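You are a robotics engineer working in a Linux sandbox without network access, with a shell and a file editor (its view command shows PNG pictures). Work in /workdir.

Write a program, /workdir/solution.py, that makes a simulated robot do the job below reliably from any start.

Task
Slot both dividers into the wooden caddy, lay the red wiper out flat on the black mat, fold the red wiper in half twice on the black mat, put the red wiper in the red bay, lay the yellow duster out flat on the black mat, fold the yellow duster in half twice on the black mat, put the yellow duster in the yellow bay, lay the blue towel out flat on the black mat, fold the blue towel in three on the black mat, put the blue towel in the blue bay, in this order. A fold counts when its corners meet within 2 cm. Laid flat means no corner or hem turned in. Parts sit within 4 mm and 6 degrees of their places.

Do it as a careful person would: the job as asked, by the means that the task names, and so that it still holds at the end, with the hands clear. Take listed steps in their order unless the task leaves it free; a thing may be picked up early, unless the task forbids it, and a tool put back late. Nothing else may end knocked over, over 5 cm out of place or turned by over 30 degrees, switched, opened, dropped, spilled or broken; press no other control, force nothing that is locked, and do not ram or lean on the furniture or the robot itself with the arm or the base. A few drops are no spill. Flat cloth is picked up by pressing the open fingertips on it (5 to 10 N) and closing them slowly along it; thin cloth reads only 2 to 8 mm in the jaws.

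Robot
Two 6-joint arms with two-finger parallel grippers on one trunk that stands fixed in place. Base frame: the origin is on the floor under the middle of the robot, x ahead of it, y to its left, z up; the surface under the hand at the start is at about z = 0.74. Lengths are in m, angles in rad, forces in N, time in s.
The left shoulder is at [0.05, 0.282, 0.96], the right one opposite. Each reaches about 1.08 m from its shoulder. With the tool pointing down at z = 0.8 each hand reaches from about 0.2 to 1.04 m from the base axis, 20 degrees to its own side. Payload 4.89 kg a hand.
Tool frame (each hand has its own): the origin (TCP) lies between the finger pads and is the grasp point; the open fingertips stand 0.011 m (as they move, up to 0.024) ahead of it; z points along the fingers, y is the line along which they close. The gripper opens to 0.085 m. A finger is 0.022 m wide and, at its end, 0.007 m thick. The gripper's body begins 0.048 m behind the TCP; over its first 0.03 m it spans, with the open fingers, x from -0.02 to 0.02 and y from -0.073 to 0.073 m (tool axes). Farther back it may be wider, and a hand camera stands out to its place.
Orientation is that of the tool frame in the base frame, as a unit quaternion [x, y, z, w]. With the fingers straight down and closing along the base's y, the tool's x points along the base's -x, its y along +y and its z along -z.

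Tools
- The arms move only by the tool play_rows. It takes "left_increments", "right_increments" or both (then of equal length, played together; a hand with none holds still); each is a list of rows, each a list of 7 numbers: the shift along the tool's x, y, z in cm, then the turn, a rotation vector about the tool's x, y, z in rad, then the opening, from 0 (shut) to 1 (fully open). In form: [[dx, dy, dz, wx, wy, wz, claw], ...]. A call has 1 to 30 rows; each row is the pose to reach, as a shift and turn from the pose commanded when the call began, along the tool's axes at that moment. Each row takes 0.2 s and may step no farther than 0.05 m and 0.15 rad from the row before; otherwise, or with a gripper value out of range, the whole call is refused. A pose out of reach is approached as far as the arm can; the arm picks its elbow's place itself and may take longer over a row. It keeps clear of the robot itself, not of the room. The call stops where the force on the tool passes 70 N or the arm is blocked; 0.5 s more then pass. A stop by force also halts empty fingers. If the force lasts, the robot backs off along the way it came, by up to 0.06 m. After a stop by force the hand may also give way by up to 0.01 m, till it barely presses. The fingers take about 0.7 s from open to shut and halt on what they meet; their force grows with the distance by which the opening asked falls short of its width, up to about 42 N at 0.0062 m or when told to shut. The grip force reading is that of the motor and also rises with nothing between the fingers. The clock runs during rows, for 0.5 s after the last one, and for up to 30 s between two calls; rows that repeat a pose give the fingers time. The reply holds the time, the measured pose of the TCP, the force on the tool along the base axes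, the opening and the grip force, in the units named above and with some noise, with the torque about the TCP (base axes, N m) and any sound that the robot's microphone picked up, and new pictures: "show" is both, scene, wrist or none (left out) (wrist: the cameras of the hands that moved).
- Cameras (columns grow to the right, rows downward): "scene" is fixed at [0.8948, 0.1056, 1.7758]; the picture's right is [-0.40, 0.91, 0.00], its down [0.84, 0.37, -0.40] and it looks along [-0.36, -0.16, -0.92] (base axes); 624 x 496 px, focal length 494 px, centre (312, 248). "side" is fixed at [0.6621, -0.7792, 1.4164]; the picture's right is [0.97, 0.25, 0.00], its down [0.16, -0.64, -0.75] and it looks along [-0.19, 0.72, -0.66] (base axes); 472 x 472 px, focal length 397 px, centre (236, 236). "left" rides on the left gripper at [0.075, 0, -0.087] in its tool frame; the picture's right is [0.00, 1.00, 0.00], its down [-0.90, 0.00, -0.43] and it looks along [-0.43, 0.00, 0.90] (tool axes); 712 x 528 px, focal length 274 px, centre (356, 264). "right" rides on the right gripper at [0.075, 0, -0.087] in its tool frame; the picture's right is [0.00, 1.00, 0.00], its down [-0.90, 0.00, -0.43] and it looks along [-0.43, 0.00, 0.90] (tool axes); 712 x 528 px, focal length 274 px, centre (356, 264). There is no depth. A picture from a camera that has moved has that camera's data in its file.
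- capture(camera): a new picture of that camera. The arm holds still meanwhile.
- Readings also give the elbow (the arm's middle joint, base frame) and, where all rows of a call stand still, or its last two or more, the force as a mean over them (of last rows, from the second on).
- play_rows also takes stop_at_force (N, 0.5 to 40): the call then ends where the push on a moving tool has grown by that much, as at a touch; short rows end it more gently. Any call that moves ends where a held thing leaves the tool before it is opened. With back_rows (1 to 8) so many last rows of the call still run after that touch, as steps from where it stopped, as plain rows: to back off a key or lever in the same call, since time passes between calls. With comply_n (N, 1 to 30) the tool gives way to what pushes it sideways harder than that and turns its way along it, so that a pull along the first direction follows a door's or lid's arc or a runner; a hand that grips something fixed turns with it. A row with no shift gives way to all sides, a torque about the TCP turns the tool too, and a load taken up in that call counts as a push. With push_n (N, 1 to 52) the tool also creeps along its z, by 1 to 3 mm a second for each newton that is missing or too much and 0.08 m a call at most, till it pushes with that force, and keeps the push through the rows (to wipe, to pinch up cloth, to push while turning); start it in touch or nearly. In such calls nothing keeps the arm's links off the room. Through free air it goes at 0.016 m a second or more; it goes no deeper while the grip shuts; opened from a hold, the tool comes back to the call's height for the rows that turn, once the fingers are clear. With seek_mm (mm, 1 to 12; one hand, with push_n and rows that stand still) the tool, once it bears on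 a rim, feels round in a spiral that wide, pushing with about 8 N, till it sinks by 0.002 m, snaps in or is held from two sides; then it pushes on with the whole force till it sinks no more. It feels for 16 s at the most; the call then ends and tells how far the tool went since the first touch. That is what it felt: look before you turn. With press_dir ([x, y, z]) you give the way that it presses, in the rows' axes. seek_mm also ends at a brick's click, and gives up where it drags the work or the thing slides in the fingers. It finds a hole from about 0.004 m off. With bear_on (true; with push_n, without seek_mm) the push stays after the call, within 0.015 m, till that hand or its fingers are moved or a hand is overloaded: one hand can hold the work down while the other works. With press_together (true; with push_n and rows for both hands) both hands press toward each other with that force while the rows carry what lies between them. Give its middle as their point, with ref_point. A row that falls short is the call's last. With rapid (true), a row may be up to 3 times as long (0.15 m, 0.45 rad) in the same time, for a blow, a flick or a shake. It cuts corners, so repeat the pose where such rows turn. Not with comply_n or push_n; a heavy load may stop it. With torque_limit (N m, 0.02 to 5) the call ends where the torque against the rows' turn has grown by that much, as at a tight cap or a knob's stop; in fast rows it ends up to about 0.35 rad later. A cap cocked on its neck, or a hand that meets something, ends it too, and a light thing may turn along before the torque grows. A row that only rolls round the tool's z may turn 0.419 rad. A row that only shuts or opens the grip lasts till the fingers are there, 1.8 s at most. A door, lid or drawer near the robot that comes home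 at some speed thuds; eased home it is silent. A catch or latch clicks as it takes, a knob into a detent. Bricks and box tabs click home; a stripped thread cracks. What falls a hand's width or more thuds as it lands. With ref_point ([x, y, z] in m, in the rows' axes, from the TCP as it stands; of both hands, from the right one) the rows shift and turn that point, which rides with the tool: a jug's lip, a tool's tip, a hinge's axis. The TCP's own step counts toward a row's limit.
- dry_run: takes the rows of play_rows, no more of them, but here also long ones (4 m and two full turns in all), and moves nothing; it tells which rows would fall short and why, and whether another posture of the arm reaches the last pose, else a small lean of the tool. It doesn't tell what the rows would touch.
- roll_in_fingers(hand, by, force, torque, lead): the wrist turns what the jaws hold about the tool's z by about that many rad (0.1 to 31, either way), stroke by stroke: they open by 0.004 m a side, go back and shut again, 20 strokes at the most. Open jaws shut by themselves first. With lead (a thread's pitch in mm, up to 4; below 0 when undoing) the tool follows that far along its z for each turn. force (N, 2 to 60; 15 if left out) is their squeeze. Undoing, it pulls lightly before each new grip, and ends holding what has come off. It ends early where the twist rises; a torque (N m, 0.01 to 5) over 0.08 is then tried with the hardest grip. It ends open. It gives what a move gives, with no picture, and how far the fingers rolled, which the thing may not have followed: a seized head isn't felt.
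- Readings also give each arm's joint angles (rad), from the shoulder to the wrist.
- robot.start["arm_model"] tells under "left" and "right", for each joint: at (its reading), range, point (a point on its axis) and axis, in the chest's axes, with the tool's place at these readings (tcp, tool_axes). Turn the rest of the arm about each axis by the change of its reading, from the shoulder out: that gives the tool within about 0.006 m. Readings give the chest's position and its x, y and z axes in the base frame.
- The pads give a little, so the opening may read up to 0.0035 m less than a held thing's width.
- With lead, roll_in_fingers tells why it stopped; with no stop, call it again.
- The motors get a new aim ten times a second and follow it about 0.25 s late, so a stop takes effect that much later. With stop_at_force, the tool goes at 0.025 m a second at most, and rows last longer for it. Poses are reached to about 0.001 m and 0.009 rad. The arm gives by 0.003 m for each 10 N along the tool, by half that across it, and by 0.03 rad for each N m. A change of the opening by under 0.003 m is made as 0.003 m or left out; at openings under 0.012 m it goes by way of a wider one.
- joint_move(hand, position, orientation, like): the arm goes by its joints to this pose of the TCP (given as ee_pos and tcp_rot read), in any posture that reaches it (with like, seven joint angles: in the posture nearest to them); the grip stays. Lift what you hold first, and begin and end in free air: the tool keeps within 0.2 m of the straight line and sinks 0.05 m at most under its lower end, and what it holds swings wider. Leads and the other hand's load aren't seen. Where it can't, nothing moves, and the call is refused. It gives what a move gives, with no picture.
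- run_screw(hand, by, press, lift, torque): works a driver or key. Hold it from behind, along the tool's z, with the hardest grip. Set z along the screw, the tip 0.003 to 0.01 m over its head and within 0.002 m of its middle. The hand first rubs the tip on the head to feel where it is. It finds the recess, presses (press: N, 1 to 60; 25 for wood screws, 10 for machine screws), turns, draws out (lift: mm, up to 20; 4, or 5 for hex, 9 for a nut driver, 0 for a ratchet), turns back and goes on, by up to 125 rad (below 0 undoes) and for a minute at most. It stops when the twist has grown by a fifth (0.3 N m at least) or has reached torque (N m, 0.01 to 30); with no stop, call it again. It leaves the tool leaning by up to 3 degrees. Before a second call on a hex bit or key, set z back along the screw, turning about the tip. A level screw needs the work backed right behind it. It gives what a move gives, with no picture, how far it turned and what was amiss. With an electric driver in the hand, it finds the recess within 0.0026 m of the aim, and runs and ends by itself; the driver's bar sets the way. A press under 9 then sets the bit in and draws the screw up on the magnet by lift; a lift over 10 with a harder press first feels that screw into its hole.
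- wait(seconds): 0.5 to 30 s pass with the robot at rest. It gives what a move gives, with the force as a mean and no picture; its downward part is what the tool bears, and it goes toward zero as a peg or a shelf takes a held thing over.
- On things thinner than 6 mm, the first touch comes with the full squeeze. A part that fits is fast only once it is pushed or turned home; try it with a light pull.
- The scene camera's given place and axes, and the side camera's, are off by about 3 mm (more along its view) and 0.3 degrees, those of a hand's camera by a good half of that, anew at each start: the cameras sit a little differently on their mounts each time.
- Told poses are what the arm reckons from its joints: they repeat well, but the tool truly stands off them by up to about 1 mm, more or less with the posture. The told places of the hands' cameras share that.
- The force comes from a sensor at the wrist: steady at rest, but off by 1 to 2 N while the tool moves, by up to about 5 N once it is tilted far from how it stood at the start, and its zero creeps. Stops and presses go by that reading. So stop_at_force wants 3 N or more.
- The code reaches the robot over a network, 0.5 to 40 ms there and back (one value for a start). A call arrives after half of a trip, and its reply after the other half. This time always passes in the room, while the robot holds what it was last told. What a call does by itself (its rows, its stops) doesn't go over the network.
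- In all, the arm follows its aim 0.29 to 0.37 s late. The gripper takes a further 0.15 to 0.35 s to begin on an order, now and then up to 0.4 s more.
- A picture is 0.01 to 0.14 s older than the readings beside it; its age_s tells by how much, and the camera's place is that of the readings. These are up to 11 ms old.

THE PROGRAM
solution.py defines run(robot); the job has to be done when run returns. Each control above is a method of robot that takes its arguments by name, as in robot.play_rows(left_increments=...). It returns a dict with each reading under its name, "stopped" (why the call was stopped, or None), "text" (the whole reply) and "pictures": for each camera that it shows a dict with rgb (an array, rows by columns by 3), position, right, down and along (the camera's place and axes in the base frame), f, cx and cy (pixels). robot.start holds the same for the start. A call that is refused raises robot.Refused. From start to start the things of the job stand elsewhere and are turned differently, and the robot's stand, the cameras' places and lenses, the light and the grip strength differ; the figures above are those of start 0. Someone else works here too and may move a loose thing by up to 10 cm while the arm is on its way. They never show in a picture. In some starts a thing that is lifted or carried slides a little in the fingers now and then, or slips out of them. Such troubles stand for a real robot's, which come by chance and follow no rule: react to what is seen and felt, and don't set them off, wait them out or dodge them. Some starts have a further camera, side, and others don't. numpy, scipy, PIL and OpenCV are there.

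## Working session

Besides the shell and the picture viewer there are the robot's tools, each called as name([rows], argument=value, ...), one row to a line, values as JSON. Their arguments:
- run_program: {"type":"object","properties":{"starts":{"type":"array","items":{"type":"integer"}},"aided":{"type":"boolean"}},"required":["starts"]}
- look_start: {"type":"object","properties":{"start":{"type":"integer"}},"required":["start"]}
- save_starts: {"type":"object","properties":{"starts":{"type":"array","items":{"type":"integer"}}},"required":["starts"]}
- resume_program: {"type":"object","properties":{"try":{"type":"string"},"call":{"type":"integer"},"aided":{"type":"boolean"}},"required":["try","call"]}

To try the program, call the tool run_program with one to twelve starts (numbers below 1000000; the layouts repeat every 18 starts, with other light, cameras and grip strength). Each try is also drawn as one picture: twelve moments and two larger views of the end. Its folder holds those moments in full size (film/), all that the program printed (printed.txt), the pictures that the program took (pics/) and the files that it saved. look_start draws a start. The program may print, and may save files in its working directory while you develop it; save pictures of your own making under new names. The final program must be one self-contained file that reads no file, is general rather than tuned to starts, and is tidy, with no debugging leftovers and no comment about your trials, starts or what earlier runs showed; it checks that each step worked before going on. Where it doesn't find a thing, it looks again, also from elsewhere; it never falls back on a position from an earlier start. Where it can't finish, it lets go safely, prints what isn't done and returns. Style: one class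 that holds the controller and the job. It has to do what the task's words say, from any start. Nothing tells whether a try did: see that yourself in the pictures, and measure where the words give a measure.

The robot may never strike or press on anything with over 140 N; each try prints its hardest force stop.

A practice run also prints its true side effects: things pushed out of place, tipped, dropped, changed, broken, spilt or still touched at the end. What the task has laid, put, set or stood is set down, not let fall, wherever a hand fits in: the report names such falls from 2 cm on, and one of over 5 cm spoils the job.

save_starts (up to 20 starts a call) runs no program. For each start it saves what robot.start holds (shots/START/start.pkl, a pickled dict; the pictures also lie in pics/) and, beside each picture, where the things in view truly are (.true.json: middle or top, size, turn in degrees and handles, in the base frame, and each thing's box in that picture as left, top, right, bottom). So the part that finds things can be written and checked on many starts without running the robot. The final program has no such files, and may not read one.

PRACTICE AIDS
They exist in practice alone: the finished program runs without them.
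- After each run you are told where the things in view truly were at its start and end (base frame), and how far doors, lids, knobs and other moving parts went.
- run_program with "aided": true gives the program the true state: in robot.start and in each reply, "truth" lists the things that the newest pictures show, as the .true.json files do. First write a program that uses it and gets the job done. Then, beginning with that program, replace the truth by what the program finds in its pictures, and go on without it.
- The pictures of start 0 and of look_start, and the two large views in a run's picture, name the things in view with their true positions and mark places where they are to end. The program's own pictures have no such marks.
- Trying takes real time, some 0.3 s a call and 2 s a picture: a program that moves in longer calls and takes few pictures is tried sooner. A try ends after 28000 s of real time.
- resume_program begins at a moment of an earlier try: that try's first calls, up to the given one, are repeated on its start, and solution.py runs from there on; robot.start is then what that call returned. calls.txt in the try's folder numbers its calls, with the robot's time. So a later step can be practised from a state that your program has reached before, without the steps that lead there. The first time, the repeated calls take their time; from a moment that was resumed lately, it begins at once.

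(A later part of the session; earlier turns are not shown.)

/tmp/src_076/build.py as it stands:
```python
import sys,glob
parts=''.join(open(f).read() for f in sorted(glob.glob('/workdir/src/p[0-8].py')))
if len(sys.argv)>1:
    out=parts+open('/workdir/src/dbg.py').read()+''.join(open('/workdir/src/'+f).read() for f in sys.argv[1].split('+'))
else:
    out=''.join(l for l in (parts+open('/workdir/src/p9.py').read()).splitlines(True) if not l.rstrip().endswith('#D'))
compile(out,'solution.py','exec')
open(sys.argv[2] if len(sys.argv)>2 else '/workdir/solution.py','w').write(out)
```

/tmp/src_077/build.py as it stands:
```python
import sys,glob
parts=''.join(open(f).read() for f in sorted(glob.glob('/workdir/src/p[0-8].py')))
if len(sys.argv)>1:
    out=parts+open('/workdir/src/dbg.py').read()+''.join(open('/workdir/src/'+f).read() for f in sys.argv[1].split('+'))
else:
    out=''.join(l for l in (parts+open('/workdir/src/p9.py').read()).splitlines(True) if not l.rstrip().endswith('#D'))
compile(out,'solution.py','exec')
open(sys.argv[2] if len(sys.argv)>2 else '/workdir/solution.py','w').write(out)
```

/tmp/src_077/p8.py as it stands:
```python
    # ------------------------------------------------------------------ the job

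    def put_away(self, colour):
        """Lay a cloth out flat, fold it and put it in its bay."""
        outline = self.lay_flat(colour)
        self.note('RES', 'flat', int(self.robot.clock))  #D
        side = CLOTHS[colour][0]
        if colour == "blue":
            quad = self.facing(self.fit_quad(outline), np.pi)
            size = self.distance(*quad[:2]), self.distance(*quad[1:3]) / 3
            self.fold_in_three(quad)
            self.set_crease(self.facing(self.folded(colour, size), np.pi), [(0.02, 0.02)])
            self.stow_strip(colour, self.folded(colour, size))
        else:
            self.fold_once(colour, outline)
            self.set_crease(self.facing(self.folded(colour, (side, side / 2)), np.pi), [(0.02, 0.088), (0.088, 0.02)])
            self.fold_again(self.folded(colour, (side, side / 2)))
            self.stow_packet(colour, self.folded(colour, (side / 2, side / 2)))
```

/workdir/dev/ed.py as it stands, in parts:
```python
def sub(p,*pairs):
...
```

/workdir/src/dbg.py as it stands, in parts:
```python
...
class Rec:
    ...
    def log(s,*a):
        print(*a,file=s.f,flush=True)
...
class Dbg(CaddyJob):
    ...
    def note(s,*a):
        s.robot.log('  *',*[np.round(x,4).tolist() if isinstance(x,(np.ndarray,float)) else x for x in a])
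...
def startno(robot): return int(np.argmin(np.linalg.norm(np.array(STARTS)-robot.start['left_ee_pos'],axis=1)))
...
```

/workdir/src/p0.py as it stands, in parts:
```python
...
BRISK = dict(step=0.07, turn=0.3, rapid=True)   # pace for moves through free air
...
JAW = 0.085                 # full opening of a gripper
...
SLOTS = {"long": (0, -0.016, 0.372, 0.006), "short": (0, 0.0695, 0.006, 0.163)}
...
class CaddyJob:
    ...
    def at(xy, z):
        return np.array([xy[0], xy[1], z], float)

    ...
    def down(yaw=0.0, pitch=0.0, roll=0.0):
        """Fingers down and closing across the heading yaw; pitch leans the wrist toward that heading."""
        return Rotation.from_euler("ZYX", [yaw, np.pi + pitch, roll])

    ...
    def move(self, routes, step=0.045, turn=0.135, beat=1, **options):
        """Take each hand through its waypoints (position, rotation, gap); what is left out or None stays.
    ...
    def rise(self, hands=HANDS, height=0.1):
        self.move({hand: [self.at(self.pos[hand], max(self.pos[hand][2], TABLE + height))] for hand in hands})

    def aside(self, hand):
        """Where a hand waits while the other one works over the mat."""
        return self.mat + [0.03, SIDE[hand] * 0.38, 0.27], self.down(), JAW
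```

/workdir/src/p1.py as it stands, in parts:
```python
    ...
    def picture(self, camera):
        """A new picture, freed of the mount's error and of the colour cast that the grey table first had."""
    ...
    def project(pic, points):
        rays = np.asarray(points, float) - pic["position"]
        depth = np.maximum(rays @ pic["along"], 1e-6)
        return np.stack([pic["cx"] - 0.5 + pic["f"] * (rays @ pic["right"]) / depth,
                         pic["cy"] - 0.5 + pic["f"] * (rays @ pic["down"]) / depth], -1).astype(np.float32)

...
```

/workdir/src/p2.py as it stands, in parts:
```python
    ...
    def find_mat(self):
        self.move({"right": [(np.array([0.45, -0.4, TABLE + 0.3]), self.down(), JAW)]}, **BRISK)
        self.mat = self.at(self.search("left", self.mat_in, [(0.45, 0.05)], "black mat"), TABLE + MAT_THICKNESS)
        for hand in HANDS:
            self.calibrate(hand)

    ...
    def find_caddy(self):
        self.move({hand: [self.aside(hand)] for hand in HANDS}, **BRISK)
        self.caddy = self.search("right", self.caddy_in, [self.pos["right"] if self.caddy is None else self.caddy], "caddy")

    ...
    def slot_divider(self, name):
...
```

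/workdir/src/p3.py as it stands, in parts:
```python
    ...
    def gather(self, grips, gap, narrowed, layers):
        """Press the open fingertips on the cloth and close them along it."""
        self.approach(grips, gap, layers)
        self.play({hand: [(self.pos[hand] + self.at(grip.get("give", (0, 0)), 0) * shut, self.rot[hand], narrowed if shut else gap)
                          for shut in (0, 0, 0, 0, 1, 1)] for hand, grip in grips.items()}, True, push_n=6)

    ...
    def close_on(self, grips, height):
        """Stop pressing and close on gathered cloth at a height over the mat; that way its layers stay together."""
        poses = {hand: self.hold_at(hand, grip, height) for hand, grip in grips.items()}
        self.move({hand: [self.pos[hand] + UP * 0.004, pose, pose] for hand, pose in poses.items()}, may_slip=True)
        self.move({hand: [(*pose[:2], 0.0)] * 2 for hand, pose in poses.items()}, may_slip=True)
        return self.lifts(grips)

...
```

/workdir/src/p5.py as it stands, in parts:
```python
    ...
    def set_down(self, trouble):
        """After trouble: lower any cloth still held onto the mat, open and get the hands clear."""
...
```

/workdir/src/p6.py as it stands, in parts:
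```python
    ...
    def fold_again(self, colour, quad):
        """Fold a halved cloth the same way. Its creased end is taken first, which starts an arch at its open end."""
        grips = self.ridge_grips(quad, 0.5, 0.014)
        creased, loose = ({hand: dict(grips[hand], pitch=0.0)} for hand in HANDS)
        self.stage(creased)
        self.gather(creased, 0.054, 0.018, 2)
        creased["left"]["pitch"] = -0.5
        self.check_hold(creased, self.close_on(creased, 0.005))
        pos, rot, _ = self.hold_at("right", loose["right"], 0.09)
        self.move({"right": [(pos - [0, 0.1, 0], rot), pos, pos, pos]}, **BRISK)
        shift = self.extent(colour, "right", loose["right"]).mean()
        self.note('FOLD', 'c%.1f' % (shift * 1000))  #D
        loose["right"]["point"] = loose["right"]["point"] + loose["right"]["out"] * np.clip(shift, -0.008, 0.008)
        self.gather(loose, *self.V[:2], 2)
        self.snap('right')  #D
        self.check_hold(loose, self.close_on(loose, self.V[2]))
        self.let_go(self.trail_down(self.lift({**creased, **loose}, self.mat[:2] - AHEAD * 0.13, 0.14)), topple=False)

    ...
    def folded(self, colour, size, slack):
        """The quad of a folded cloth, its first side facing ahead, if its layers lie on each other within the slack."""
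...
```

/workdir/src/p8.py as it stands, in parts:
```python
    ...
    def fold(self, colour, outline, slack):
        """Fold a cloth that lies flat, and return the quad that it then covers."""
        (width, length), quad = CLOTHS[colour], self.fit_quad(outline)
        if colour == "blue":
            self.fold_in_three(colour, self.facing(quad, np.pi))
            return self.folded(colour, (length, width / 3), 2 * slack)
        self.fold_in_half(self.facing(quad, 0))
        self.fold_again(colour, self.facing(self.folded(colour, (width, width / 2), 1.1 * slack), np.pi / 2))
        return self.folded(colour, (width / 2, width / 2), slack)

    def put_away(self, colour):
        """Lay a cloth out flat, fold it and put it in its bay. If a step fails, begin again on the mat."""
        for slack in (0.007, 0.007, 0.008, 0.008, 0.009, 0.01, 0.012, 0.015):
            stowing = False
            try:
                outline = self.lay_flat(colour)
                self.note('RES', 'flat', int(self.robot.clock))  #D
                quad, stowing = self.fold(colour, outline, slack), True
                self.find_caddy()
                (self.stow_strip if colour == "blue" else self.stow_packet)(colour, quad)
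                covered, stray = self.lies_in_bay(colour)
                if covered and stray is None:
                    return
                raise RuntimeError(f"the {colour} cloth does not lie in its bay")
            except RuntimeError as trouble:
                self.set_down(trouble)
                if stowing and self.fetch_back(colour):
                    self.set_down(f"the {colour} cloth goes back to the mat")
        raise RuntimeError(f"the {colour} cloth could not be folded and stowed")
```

```bash
cd /workdir; cat src/e102.py src/dbg.py dev/v.sh src/build.py; cat dev/sum.py dev/folds.py
```

```text
class E(Dbg):
    def lay_flat(s,colour):
        s.colour=colour; o=Dbg.lay_flat(s,colour); s.robot.cap=min(max(s.robot.cap,s.robot.clock+130),CAP+120); return o
SET=lambda s,k:0
def run(robot):
    k=startno(robot); r=Rec(robot); s=E(r); r.cap=CAP; SET(s,k)
    try:
        s.find_mat(); s.find_caddy()
        for name in SLOTS if DIV(k) else (): s.slot_divider(name); s.note('RES',name,int(r.clock))
        for colour in ORDER(k): s.put_away(colour); s.note('RES','stowed',int(r.clock))
    except TimeUp: pass
    except Exception: r.log(traceback.format_exc())

import os, pickle, time, traceback
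NAMES={'red':'red wiper','yellow':'yellow duster','blue':'blue towel'}
class TimeUp(BaseException): pass
class Rec:
    cap=1e9
    def __init__(s, r):
        s.r=r; s.start=r.start; s.Refused=r.Refused; s.f=open('log.txt','w'); s.n=0; s.T={}; s.take(r.start); s.clock=r.start.get('clock',0)
    def take(s,rep):
        for x in rep.get('truth') or []: s.T[x['name']]=x
    def log(s,*a):
        print(*a,file=s.f,flush=True)
    def __getattr__(s,name):
        def call(**kw):
            if s.clock>s.cap: raise TimeUp
            try: rep=getattr(s.r,name)(**kw)
            except Exception as e:
                s.log('REFUSED',name,e); raise
            s.n+=1; s.take(rep); s.clock=rep.get('clock',s.clock)
            o={k:v for k,v in kw.items() if 'incre' not in k}
            line=f"#{s.n} {s.clock:.1f} {name if name!='play_rows' else ''}{o if o else ''}"
            for h in ('left','right'):
                if (h+'_increments' in kw or name=='wait' or kw.get('hand')==h) and h+'_ee_pos' in rep:
                    line+=f" | {h[0].upper()} {rep[h+'_ee_pos']} F{rep[h+'_wrist_force']} o{rep[h+'_opening']*1000:.1f}".replace(', ',',')+(' T'+str(rep[h+'_torque']) if 'push_n' in kw else '')
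            if rep.get('stopped'): line+=' STOP '+str(rep['stopped'])[:110]
            extra=[l for l in rep.get('text','').split('\n') if not l.startswith(('clock','left_','right_','chest','left joints','right joints','stopped in','stops so far'))]
            if extra and name!='capture': line+=' TXT '+' / '.join(extra)[:300]
            s.log(line)
            for c,p in (rep.get('pictures') or {}).items():
                q=dict(p); q['rgb']=cv2.imencode('.png',p['rgb'])[1]
                pickle.dump({'pic':q,'truth':rep.get('truth')},open(f'c{s.n:03d}_{c}.pkl','wb'))
            return rep
        return call
class Dbg(CaddyJob):
    tag=''
    def note(s,*a):
        s.robot.log('  *',*[np.round(x,4).tolist() if isinstance(x,(np.ndarray,float)) else x for x in a])
    V=(.056,.037,.008)
    def px(s,p): return tuple(int(round(x)) for x in ((np.array(p[:2])-s.view[1])*1000)[::-1])
    def draw(s,c,colour):
        im=np.ascontiguousarray(s.view[0][...,::-1]*255).clip(0,255).astype(np.uint8); t=s.robot.T.get(NAMES[colour]); s.lasttag=tag=s.tag; s.tag=''; s.colour=colour
        if c is not None:
            for p in c[::3]: cv2.circle(im,s.px(p),0,(255,255,255))
            for k in s.corners(c):
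                if k['doubt']<4: cv2.putText(im,f"{k['doubt']:.1f}",s.px(k['point']-s.unit(sum(k['sides']))*0.02-[0,0.015]),0,0.6,(0,255,0),2,cv2.LINE_AA)
            tag+=f' A{s.area(c)*1e4:.0f}'
        if t:
            for i,p in enumerate(t['own_corners']):
                cv2.circle(im,s.px(p),3,(255,255,0),-1); cv2.putText(im,str(i),s.px(p),0,0.6,(255,255,0),2,cv2.LINE_AA)
            tag+=f" {t['lies_open']*100:.0f}%"
            s.note('truth',colour,t['lies_open'],t['top_z'],t['own_corners'])
        s.note('SEE',colour,tag)
        cv2.putText(im,f"{s.robot.n}{tag}",(5,40),0,0.65,(0,255,255),2,cv2.LINE_AA)
        s.im=im; s.imname=f'v{s.robot.n:03d}.jpg'; cv2.imwrite(s.imname,im)
    def mark(s,text,grips):
        for g in grips:
            for w in(1,-1):
                f=g['point']+w*0.024*g['out']; n=s.left_of(g['out'])*0.011; cv2.line(s.im,s.px(f-n),s.px(f+n),(255,0,255),4)
        cv2.putText(s.im,text,(115,540),0,1.2,(255,0,255),3); cv2.imwrite(s.imname,s.im); s.note('ACT',text)
    def hung(s,view,pic,colour,top,across,found):
        s.colour=colour
        im=np.ascontiguousarray(view.transpose(1,0,2)[::-1,::-1,::-1]*255).clip(0,255).astype(np.uint8); P=lambda q:(int(round(210-q[0]*1000)),int(round(-q[1]*1000)))
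        for c in found[:1]:
            for q in c[::4]: cv2.circle(im,P(q),0,(0,0,0))
        t=s.robot.T.get(NAMES[colour]); u=s.unit((top-pic['position'])[:2])
        for i,p in enumerate(t['own_corners'] if t else []):
            d=np.array(p)-pic['position']; q=pic['position']+d*((top-pic['position'])[:2]@u)/(d[:2]@u)-top
            c=(255,255,0) if (np.array(p)-top)[:2]@u<0 else (255,0,255); cv2.circle(im,P((q@across,q[2])),2,c,-1); cv2.putText(im,str(i),P((q@across,q[2])),0,0.5,c,1,cv2.LINE_AA)
        if t: s.note('HANG',top,s.yaw(s.rot['left']),s.yaw(s.rot['right']),t['own_corners'])
        if s.tag: s.note('SEE',colour,s.tag)
        im=im[90:400,105:315].copy(); cv2.putText(im,f'{s.robot.n}{s.tag}',(2,14),0,0.5,(0,255,0),1,cv2.LINE_AA); s.tag=''
        s.imname=f'h{s.robot.n:03d}.jpg'; cv2.imwrite(s.imname,im)
    def aimed(s,hand,p,target):
        if 'seen' in target:
            f,q=target['seen']; im=cv2.imread(f); cv2.circle(im,(int(105-q[0]*1000),int(-90-q[1]*1000)),10,(0,200,0),2); cv2.imwrite(f,im)
        s.note('ACT',('Sh' if 'seen' in target else 'Lo')+f"{np.linalg.norm(target['point'])*1000:.0f}")
        return
        pic=s.picture(hand); T=np.array(s.robot.T[NAMES[s.colour]]['own_corners']); i=np.linalg.norm(T-p,axis=1).argmin()
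        s.note('RES',i,np.round(s.spin(-s.yaw(s.rot[hand])).apply(T[i]-p)*1000).astype(int))
        im=pic['rgb'][...,::-1].copy(); cv2.circle(im,tuple(s.project(pic,p).astype(int).tolist()),6,(0,255,0),2)
        for q in T: cv2.circle(im,tuple(np.clip(s.project(pic,q),-99,999).astype(int).tolist()),3,(255,255,0),-1)
        cv2.imwrite(f'h{s.robot.n:03d}.jpg',im[::-1,::-1][60:460,206:506])
    way=np.array([1.,0])
    def offs(s):
        if not s.robot.T: return ''
        t=s.robot.T[NAMES[s.colour]]; T=np.array(t['own_corners']); D=np.linalg.norm(T[:,None]-T[None],axis=2)*1000; air=t['top_z']>0.84
        if not air and s.colour!='blue': T=T[np.argsort(T[:,2],kind='stable')]; D=np.linalg.norm(T[:,None]-T[None],axis=2)*1000
        Q=np.c_[-T[:,2] if air else T[:,:2]@-s.way,T[:,:2]@s.left_of(-s.way)]*1000; f=lambda v:'%d,%d'%tuple(np.round(v))
        if s.colour=='blue' or D.max()<150: txt=' '.join(f(q-Q.mean(0)) for q in Q)+('' if s.colour=='blue' or air else f' ={D.max():.0f}')
        else: o=np.argsort(-T[:,1]); txt=' '.join(n+f(Q[max(p)]-Q[min(p)]) for n,p in (('L',o[:2]),('R',o[2:])))
        return txt+('' if air else f" h{(t['top_z']-0.744)*1000:.0f}")
    def spy(s,tag,way=None):
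        if way is not None: s.way=way
        if not s.robot.T: return
        for cam in ('left','right','scene'):
            s.robot.T.pop(NAMES[s.colour],0); s.picture(cam)
            if NAMES[s.colour] in s.robot.T: return s.note('FOLD',tag,s.offs())
    def snap(s,cam):
        im=s.picture(cam)['rgb'][230:410,266:446,::-1]; im=cv2.resize(np.uint8(np.clip(im,0,1)**.7*255),(360,360),interpolation=cv2.INTER_CUBIC)
        cv2.putText(im,str(s.V),(5,25),0,0.7,(0,255,255),2,cv2.LINE_AA); cv2.imwrite(f'g{s.robot.n:03d}.jpg',im)
    def hem(s,ends):
        t=s.robot.T.get(NAMES[s.colour]); e=''
        if t: T=np.array(t['own_corners']); T=T[np.argsort(T[:,2])[:2]]; e=f'/{s.distance(*T)*1000:.0f} e{s.distance(T.mean(0),np.mean(ends,0))*1000:.0f}'
        s.note('FOLD',f'hem a{(np.mean(ends,0)-s.mat[:2])[0]*1000:.0f} s{s.distance(*ends)*1000:.0f}{e}')
    def close(s,pic,c,txt):
        im=np.ascontiguousarray(s.top_view(pic,c,0.165,0.0005)[...,::-1]*255).clip(0,255).astype(np.uint8)
        for p in s.robot.T[NAMES[s.colour]]['own_corners'] if s.robot.T else []:
            cv2.circle(im,tuple(int(x) for x in ((p[:2]-c[:2]+0.165)*2000)[::-1]),3,(255,255,0),-1)
        cv2.putText(im,txt,(5,650),0,1,(0,255,255),2,cv2.LINE_AA); cv2.imwrite(f'f{s.robot.n:03d}.jpg',im)
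    def judge(s,sides,flaws):
        s.note('FOLD','Q'+'/'.join('%d'%x for x in sides*1000)+f" a{flaws['astray']*1000:.0f}"+s.lasttag,s.offs()); os.remove(s.imname)
        s.close(s.view[2],s.at(flaws['quad'].mean(0),s.mat[2]+0.003),s.offs())
    def inbay(s,pic,c):
        s.note('FOLD','BAY'+s.tag,s.offs()); s.tag=''; s.close(pic,c,s.offs())
    def held(s,tag):
        txt=tag+' F%.0f'%s.force('right')[2]
        if s.robot.T:
            s.picture('right'); pos=s.measured('right')[0]; t=min((s.robot.T[n+' divider'] for n in SLOTS if n+' divider' in s.robot.T),key=lambda t:s.distance(t['centre'],pos))
            txt+=' '+','.join('%.0f'%x for x in (t['centre']-pos)*1000)+f" t{t['tilt']} z{(t['foot_top_z'][0]-0.7)*1000:.0f}"
        s.note('RES',txt)
STARTS=[[0.5426, 0.2492, 1.0047], [0.5435, 0.1382, 1.0821], [0.6012, 0.3192, 1.0434], [0.5409, 0.1473, 1.0404], [0.5166, 0.2174, 1.0913], [0.6286, 0.2641, 1.0818], [0.6659, 0.305, 1.0062], [0.5519, 0.0977, 1.0902], [0.6188, 0.2939, 1.0737], [0.5923, 0.3202, 1.0646], [0.6824, 0.3433, 1.0726], [0.5719, 0.2745, 1.0612], [0.5277, 0.1916, 1.0394], [0.5976, 0.3557, 0.9914], [0.5326, 0.1744, 1.0662], [0.5139, 0.2244, 1.0403], [0.658, 0.2508, 1.086], [0.598, 0.4542, 1.0277]]
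def startno(robot): return int(np.argmin(np.linalg.norm(np.array(STARTS)-robot.start['left_ee_pos'],axis=1)))
def resumed(robot,E):
    r=Rec(robot); s=E(r); s.picture('left'); s.picture('scene'); s.mat=np.array(r.T['black mat']['top']); s.caddy=np.r_[r.T['wooden caddy']['centre'][:2],0]
    s.colour=min((c for c in NAMES if NAMES[c] in r.T),key=lambda c:s.distance(r.T[NAMES[c]]['centre'],s.mat)); return r,s
cd /workdir; python3 src/build.py $1; shift; for a in "$@"; do echo "$a" >> solution.py; done
import sys,glob
parts=''.join(open(f).read() for f in sorted(glob.glob('/workdir/src/p[0-9].py')))
if len(sys.argv)>1:
    out=parts+open('/workdir/src/dbg.py').read()+''.join(open('/workdir/src/'+f).read() for f in sys.argv[1].split('+'))
else:
    out=''.join(l for l in parts.splitlines(True) if not l.rstrip().endswith('#D'))
compile(out,'solution.py','exec')
open(sys.argv[2] if len(sys.argv)>2 else '/workdir/solution.py','w').write(out)
import sys,glob
for r in sorted(glob.glob('/workdir/runs/'+sys.argv[1]+'*'),key=lambda r:int(r.split('start')[1])):
    out=[]
    for l in open(r+'/log.txt'):
        l=l.rstrip()
        if l.startswith('  * SEE'): out.append(' '.join(w for w in l.split()[3:] if w[0]!='A' or '%' not in l))
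        elif l.startswith('  * ACT'): out.append('|'+l[8:])
        elif l.startswith(('  * TROUBLE','  * RES')): out.append('['+l[4:130].replace('RES ','')+']')
        elif not l.startswith(('#',' ','Traceback')): out.append(l[:150])
    print(r.split('start')[1]+':',' '.join(out))
import sys,glob
for r in sorted(glob.glob('/workdir/runs/'+sys.argv[1]+'*'),key=lambda r:int(r.split('start')[1])):
    print(r.split('start')[1]+':',' | '.join(l[9:].strip() for l in open(r+'/log.txt') if l.startswith('  * FOLD')))
```

```bash
cd /workdir; cat src/p5.py
```

```text
    # ------------------------------------------------------------------ laying a cloth out flat

    def runway(self, way, along=None):
        """A place on the line along which a cloth is dragged onto the mat, toward +x or -x; by default its start."""
        along = (-0.23 if way > 0 else -0.29) if along is None else along
        return np.array([max(self.mat[0] + way * along, 0.21), min(self.mat[1] + 0.008, 0.16)])

    def drag_down(self, grips, way):
        """Drag the cloth that hangs between both hands over the mat's edge, which turns out a tucked hem, and let go."""
        start = self.runway(way)
        self.carry(grips, [(start, 0, height) for height in (0.29, 0.25)], beat=SWING)
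        path = [(start + AHEAD * way * 0.08, 0, 0.205), (self.runway(way, 0.055 + 0.025 * way), 0, 0.028)]
        self.carry(grips, path + [(self.runway(way, 0.11), 0, height) for height in (0.009, 0.004)], step=0.035)
        self.release(grips)

    def rock(self, grips, upper):
        """Let the cloth hang from one hand for a moment, so that a flap that is folded along its diagonal falls open."""
        middle, half = np.mean(list(self.pos.values()), 0) - UP * FINGERTIP, self.distance(*self.pos.values()) / 2 - 0.002
        routes = {hand: [] for hand in HANDS}
        for tilt, (hand, grip) in itertools.product((0.45, 0.9, 0.9, 0.9, 0.9, 0.45, 0), grips.items()):
            out, lower = np.array([0, SIDE[hand]]), hand != upper
            point, z = middle[:2] + out * half * np.cos(tilt), middle[2] + half * np.sin(tilt) * (1.4 - 2 * lower)
            routes[hand].append(self.tips(point, z, self.within_twist(hand, point, grip["yaw"]), grip["pitch"], None,
                                          out * tilt * 0.5 * lower))
        self.move(routes, may_slip=True, **BRISK)

    def spread_out(self, grips, way, upper=None):
        grips = self.lift(grips, self.runway(way) if upper is None else self.mat[:2] + AHEAD * 0.05, 0.28)
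        self.tauten(max(0.28 - self.distance(*self.pos.values()), 0.02))
        if upper:
            self.rock(grips, upper)
        self.drag_down(grips, way)

    def best_pair(self, colour, outline, corners):
        """The best way to take a cloth by two neighbouring corners, those of a long hem if it can, as (cost, grips, way), or None."""
        found = []
        for first, second in itertools.permutations([corner for corner in corners if corner["doubt"] < 2.5], 2):
            line = second["point"] - first["point"]
            span, run = np.linalg.norm(line), (second["index"] - first["index"]) % len(outline) / 1000
            astray = np.arccos(np.clip([first["sides"][0] @ line / span, -second["sides"][1] @ line / span], -1, 1))
            in_line = span > 0.205 and astray.max() < 0.3
            if not 0.18 < span < 0.295 or astray.max() > 0.9 or not (in_line or 0.225 < run < 0.33):
                continue
            doubt = first["doubt"] + second["doubt"] + astray.sum() + 100 * np.ptp(CLOTHS[colour]) * (span < 0.26)
            for way in (1, -1):
                grips = dict(zip(HANDS[::-way], (self.hem_grip(first, 1), self.hem_grip(second, 0))))
                if way * line[1] > -0.03 and all(self.can_pinch(grip) for grip in grips.values()):
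                    cost = self.plan_pair(grips)
                    if cost is not None:
                        found.append((0.3 * cost + doubt + 0.15 * way, grips, way))
        return min(found, key=lambda option: option[0], default=None)

    def can_pinch(self, grip):
        """Whether both fingers stand on the same level and clear of the caddy."""
        fingers = [grip["point"] + way * 0.026 * grip["out"] - self.mat[:2] for way in (1, -1)]
        on_mat = [np.abs(finger).max() < MAT_SIZE / 2 + 0.005 for finger in fingers]
        return on_mat[0] == on_mat[1] and all(finger[1] > -0.16 or finger[0] > 0.3 for finger in fingers)

    def first_grip(self, outline, corners):
        """The left hand's grip on the most promising tip of a crumpled cloth."""
        middle, found = outline.mean(0), []
        for corner in corners:
            for side in (0, 1):
                grip = self.hem_grip(corner, side)
                if corner["doubt"] > 2.5 or corner["runs"][1 - side] < 0.045:
                    inward = self.unit(self.unit(sum(corner["sides"])) + self.unit(middle - corner["point"]))
                    grip = dict(point=corner["point"] + inward * 0.03, out=self.left_of(inward) if side else -inward)
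                grip["body"] = self.heading(sum(corner["sides"]))
                turn = self.wrap(-np.pi / 2 - grip["body"])
                for cost, yaw, pitch in self.stances("left", grip, self.mat, turn, (0, -0.2, 0.2, -0.4, 0.4, -0.6))[:1]:
                    cost += min(corner["doubt"], 4) - 12 * self.distance(corner["point"], middle)
                    cost += 3 * (not self.can_pinch(grip)) - 5 * min(corner["runs"][1 - side], 0.08)
                    cost += sum(2 for point in self.missed if self.distance(point, grip["point"]) < 0.02)
                    found.append((cost, dict(grip, yaw=yaw, pitch=pitch)))
        if not found:
            raise RuntimeError("no tip of the cloth is in reach")
        return min(found, key=lambda option: option[0])[1]

    def lay_down(self, second, pinched):
        """Lay down a cloth that the second hand has just taken in the air, face up if the left hand still has its pinch."""
        yaws = {hand: self.unwound(hand, self.pos[hand], self.yaw(self.rot[hand])) for hand in HANDS}
        body = pinched["body"] + yaws["left"] - pinched["yaw"] if pinched else 0
        way = -1 if np.cos(body) > 0 else 1
        grips = {hand: dict(yaw=yaw - self.wrap(yaw - np.pi / 2, np.pi), pitch=0.0, out=AHEAD * way) for hand, yaw in yaws.items()}
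        if pinched:
            yaw = yaws["left"] + self.wrap(self.heading([-way, -1]) - body)
            grips["left"].update(yaw=yaw, out=self.toward(self.heading(pinched["out"]) + yaw - pinched["yaw"]) * ("give" in pinched))
        self.tag += f' b{np.degrees(self.wrap(body + np.pi / 2)):.0f}' * bool(pinched)  #D
        self.rock(grips, second)
        self.drag_down(grips, way)

    def open_up(self, colour, outline, corners):
        """Lift a crumpled cloth, pass it on until it hangs by a corner, and spread it between that and a second one."""
        grip = self.first_grip(outline, corners)
        self.mark('S', [grip])  #D
        if not self.pinch({"left": grip}, 0.038):
            self.missed.append(grip["point"])
            return self.put_back({"left": grip})
        self.missed = []
        self.go("left", self.pos["left"] + self.at(self.unit(self.mat[:2] - grip["point"]) * 0.08, 0.2))
        holder, missed = "left", []
        for _ in range(6):
            views, hand = self.scan(colour, holder), OTHER[holder]
            lowest, shoulder = self.lowest_tip(views), self.best_shoulder(views, missed)
            by_corner = lowest["point"][2] < -0.29 and shoulder and len(missed) < 2
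            target = shoulder if by_corner else lowest
            if not self.nip(holder, target):
                missed.append(target["point"])
            if self.holds(hand):
                if by_corner and self.holds(holder):
                    return self.lay_down(hand, grip)
                self.move({holder: [(None, None, 0.06), self.pos[holder] + [0, SIDE[holder] * 0.06, 0.06]]})
                holder, missed, grip = hand, [], None
        raise RuntimeError("no second corner of the cloth could be taken")

    def survey(self, colour, outline):
        """How a nearly flat cloth falls short of its shape: at its corners, along its LINES and anywhere on its hems."""
        quad = self.facing(self.fit_quad(outline), 0)
        tips = outline[np.linalg.norm(outline[:, None] - quad, axis=2).argmin(0)]
        lengths = np.array([self.distance(tips[i], tips[j]) for i, j in LINES])
        size = CLOTHS[colour][::1 if lengths[:4] @ [-1, 1, -1, 1] > 0 else -1]
        ring = np.float32(quad * 1000)
        return dict(quad=quad, tips=tips, lacking=np.linalg.norm(quad - tips, axis=1),
                    short=np.r_[size, size, [np.hypot(*size)] * 2] - lengths,
                    astray=max(abs(cv2.pointPolygonTest(ring, (1000 * x, 1000 * y), True)) for x, y in outline[::4]) / 1000)

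    def on_mat(self, outline):
        return np.abs(outline - self.mat[:2]).max() < MAT_SIZE / 2 + 0.002

    def lies_lengthwise(self, outline):
        """Whether the long hems of a cloth run away from the robot; then the hands cannot fold it side by side."""
        quad = self.facing(self.fit_quad(outline), 0)
        return self.distance(quad[:2].mean(0), quad[2:].mean(0)) > max(self.distance(quad[1:3].mean(0), quad[::3].mean(0)), 0.263)

    def wipe_out(self, pin, start, end):
        """Pin the cloth with one hand and skim over it with the other, to turn back a flap that lies on top."""
        grips = self.abreast(pin, start)
        wiper = min(HANDS, key=lambda hand: self.distance(grips[hand]["point"], start))
        if not self.feasible(grips) or end[1] < self.mat[1] - MAT_SIZE / 2 - 0.005:
            return
        self.stage(grips)
        self.press({OTHER[wiper]: grips[OTHER[wiper]]}, 4, gap=PINCH)
        self.move({wiper: [self.hold_at(wiper, grips[wiper], height, 0.002) for height in (0.06, 0.06, 0.02, 0.008)]})
        if self.move({wiper: [self.hold_at(wiper, dict(grips[wiper], point=point), 0.005) for point in (start, end)]},
                     step=0.02, stop_at_force=4):
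            self.go(wiper, self.pos[wiper] + self.at(self.unit(start - end) * 0.015, 0.01))
        self.leave()

    def stretch(self, first, second, amount):
        """Press on two points of the cloth and draw them apart."""
        grips = self.abreast(first, second)
        self.stage(grips)
        self.press(grips, 3, min(amount / 2 + 0.003, 0.012))
        self.leave()

    def smooth(self, colour, outline):
        """Work the last flaws out of a cloth that is spread on the mat. Return its outline and whether it lies flat."""
        flaws = self.survey(colour, outline)
        quad, middle, wipes = flaws["quad"], flaws["quad"].mean(0), []
        for i, (corner, lacking) in enumerate(zip(quad, flaws["lacking"])):
            inward = self.unit(middle - corner)
            if lacking > 0.012:
                wipes.append((middle + inward * 0.1, corner + inward * min(2 * lacking + 0.03, 0.11), corner - inward * 0.012))
            if flaws["short"][i % 2:4:2].min() > 0.026:
                along = self.unit(quad[(i + 1) % 4] - corner)
                for share in (0.12, 0.88):
                    edge = corner + share * (quad[i - 1] - corner)
                    wipes.append((edge + along * 0.19, edge + along * 0.055, edge - along * 0.03))
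        for wipe in wipes:
            self.note('ACT', 'W')  #D
            self.wipe_out(*wipe)
        tries = np.zeros(len(LINES))
        for count in range(7):
            if wipes or count:
                outline = self.look_at_cloth(colour)
                flaws = self.survey(colour, outline)
            self.note('FLAT', np.int32(flaws["short"] * 1000), np.int32(flaws["lacking"] * 1000), int(flaws["astray"] * 1000))  #D
            tucked = count > 1 and flaws["short"][:4].max() > 0.022
            if tucked or flaws["lacking"].max() > 0.018 or flaws["short"][:4].max() > 0.034:
                return outline, False
            points = [tip + self.unit(flaws["quad"].mean(0) - tip) * 0.024 for tip in flaws["tips"]]
            needs = np.r_[flaws["short"][:4], flaws["short"][4:] - flaws["short"][:3:-1] + 0.002]
            urges = (needs - 0.005 * tries) * [self.feasible(self.abreast(points[i], points[j])) for i, j in LINES]
            worst = urges.argmax()
            if urges[worst] < 0.0065 or count == 6:
                break
            tries[worst] += 1
            self.note('ACT', f's{worst}:{needs[worst] * 1000:.0f}')  #D
            self.stretch(*(points[i] for i in LINES[worst]), needs[worst])
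        return outline, self.on_mat(outline) and max(flaws["lacking"].max(), flaws["astray"] + 0.002, needs.max()) < 0.0125

    def lay_flat(self, colour):
        """Lay a cloth out flat on the mat and return its outline."""
        before = 0      # the share of the cloth that showed when it was last taken by two corners
        for _ in range(20):
            try:
                outline = self.look_at_cloth(colour)
                share = self.area(outline) / np.prod(CLOTHS[colour])
                smoothed = share > 0.8 and self.area(self.fit_quad(outline)) < self.area(outline) + 0.003 and self.on_mat(outline)
                if smoothed and not self.lies_lengthwise(outline):
                    outline, flat = self.smooth(colour, outline)
                    if flat and not self.lies_lengthwise(outline):
                        return outline
                corners = self.corners(outline)
                pair = self.best_pair(colour, outline, corners) if share > max(0.42, min(before + 0.06, 0.72)) else None
                before = share if pair else 0
                if not pair:
                    self.open_up(colour, outline, corners)
                    continue
                _, grips, way = pair
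                flip = smoothed and self.survey(colour, outline)["lacking"].max() > 0.012
                self.mark('PF'[int(flip)], grips.values())  #D
                if self.pinch(grips):
                    upper = min(HANDS, key=lambda hand: self.distance(grips[hand]["point"], outline.mean(0)))
                    self.spread_out(grips, -way if flip else way, upper if share < 0.78 else None)
                else:
                    self.put_back(grips)
            except RuntimeError as trouble:
                self.set_down(trouble)
        raise RuntimeError(f"the {colour} cloth does not come to lie flat")

    def set_down(self, trouble):
        """After trouble: lower any cloth still held onto the mat, open and get the hands clear."""
        print(f"trouble: {trouble}")
        self.note('TROUBLE', trouble); self.tag += ' !'  #D
        holding = [hand for hand in HANDS if self.holds(hand) and self.opening(hand) < 0.012]
        if not holding:
            return self.leave()
        for hand in set(HANDS) - set(holding):
            self.go(hand, gap=max(self.opening(hand) + 0.015, PINCH))
            self.rise(HANDS, 0.15)
            self.move({hand: [self.pos[hand] + [0, SIDE[hand] * 0.08, 0.03], self.aside(hand)]})
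        self.rise(holding, 0.3)
        shift = self.mat - np.mean([self.pos[hand] for hand in holding], axis=0)
        self.move({hand: [self.at(self.pos[hand] + shift + [ahead, 0, 0], self.mat[2] + height)
                          for ahead, height in ((-0.04, 0.3), (0.08, 0.04), (0.08, 0.04))] + [(None, None, PINCH)] * 3
                   for hand in holding}, may_slip=True)
        return self.leave(holding)
```

```bash
cd /workdir
python3 - <<'E'
import sys; sys.path.insert(0,'dev')
from ed import sub
sub('p6.py','self.gather(loose, *self.V[:2], 2)','self.gather(loose, 0.056, 0.037, 2)',"self.close_on(loose, self.V[2])","self.close_on(loose, 0.008)")
sub('p8.py',"for slack in (0.007, 0.007, 0.008, 0.008, 0.009, 0.01, 0.012, 0.015):","for slack in (0.007, 0.007, 0.008, 0.008, 0.009, 0.01, 0.012, 0.015):",
 "return self.folded(colour, (width / 2, width / 2), slack)","return self.folded(colour, (width / 2 + 0.004, width / 2 + 0.004), 1.3 * slack)")
E
cat > src/e111.py <<'E'
class E(Dbg):
    def lay_flat(s,colour):
        s.colour=colour; o=Dbg.lay_flat(s,colour); s.robot.cap=min(max(s.robot.cap,s.robot.clock+130),CAP+120); return o
    def judge(s,sides,flaws):
        Dbg.judge(s,sides,flaws)
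        if sides.max()>.18: return
        q=flaws['quad']; c=q[np.argmin(q@[1,1])]
        s.move({'left':[s.aside('left')]},**BRISK); p=c+[.015,.045]
        s.move({'right':[(s.at(p,.93),s.down(np.pi/2,-.9),JAW)]+[s.at(p,.83)]*3},step=.06,turn=.25,rapid=True); pic=s.picture('right'); s.rise(height=.2)
        u,v=s.project(pic,s.at(c,.75)).astype(int); im=np.pad(pic['rgb'],((100,100),(100,100),(0,0)))[v:v+200,u:u+200,::-1]
        im=cv2.resize(np.uint8(np.clip(im,0,1)**.7*255)[::-1,::-1],(400,400),interpolation=cv2.INTER_CUBIC); cv2.imwrite(f'p{s.robot.n:03d}.jpg',im)
def run(robot):
    k=startno(robot); r=Rec(robot); s=E(r); r.cap=CAP
    try:
        s.find_mat(); s.find_caddy()
        for name in SLOTS if DIV(k) else ():
            try: s.slot_divider(name); s.note('RES',name,int(r.clock))
            except RuntimeError as e: s.set_down(e)
        for colour in ORDER(k): s.put_away(colour); s.note('RES','stowed',int(r.clock))
    except TimeUp: pass
    except Exception: r.log(traceback.format_exc())
E
sh dev/v.sh e111.py CAP=1330 "DIV=lambda k:0" "ORDER=lambda k:['red','blue']"; timeout 500 python3 src/fake.py 3 2>&1 | head -20
sh dev/v.sh e111.py CAP=760 "DIV=lambda k:1" "ORDER=lambda k:['blue','red','yellow'] if k in (7,8,17,14) else ['red','yellow','blue']"
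```

```text
3 411 S; Sh249; W; F; W; S; Sh249; W; F; W; s4:8; s0:8; s2:14 set()
```

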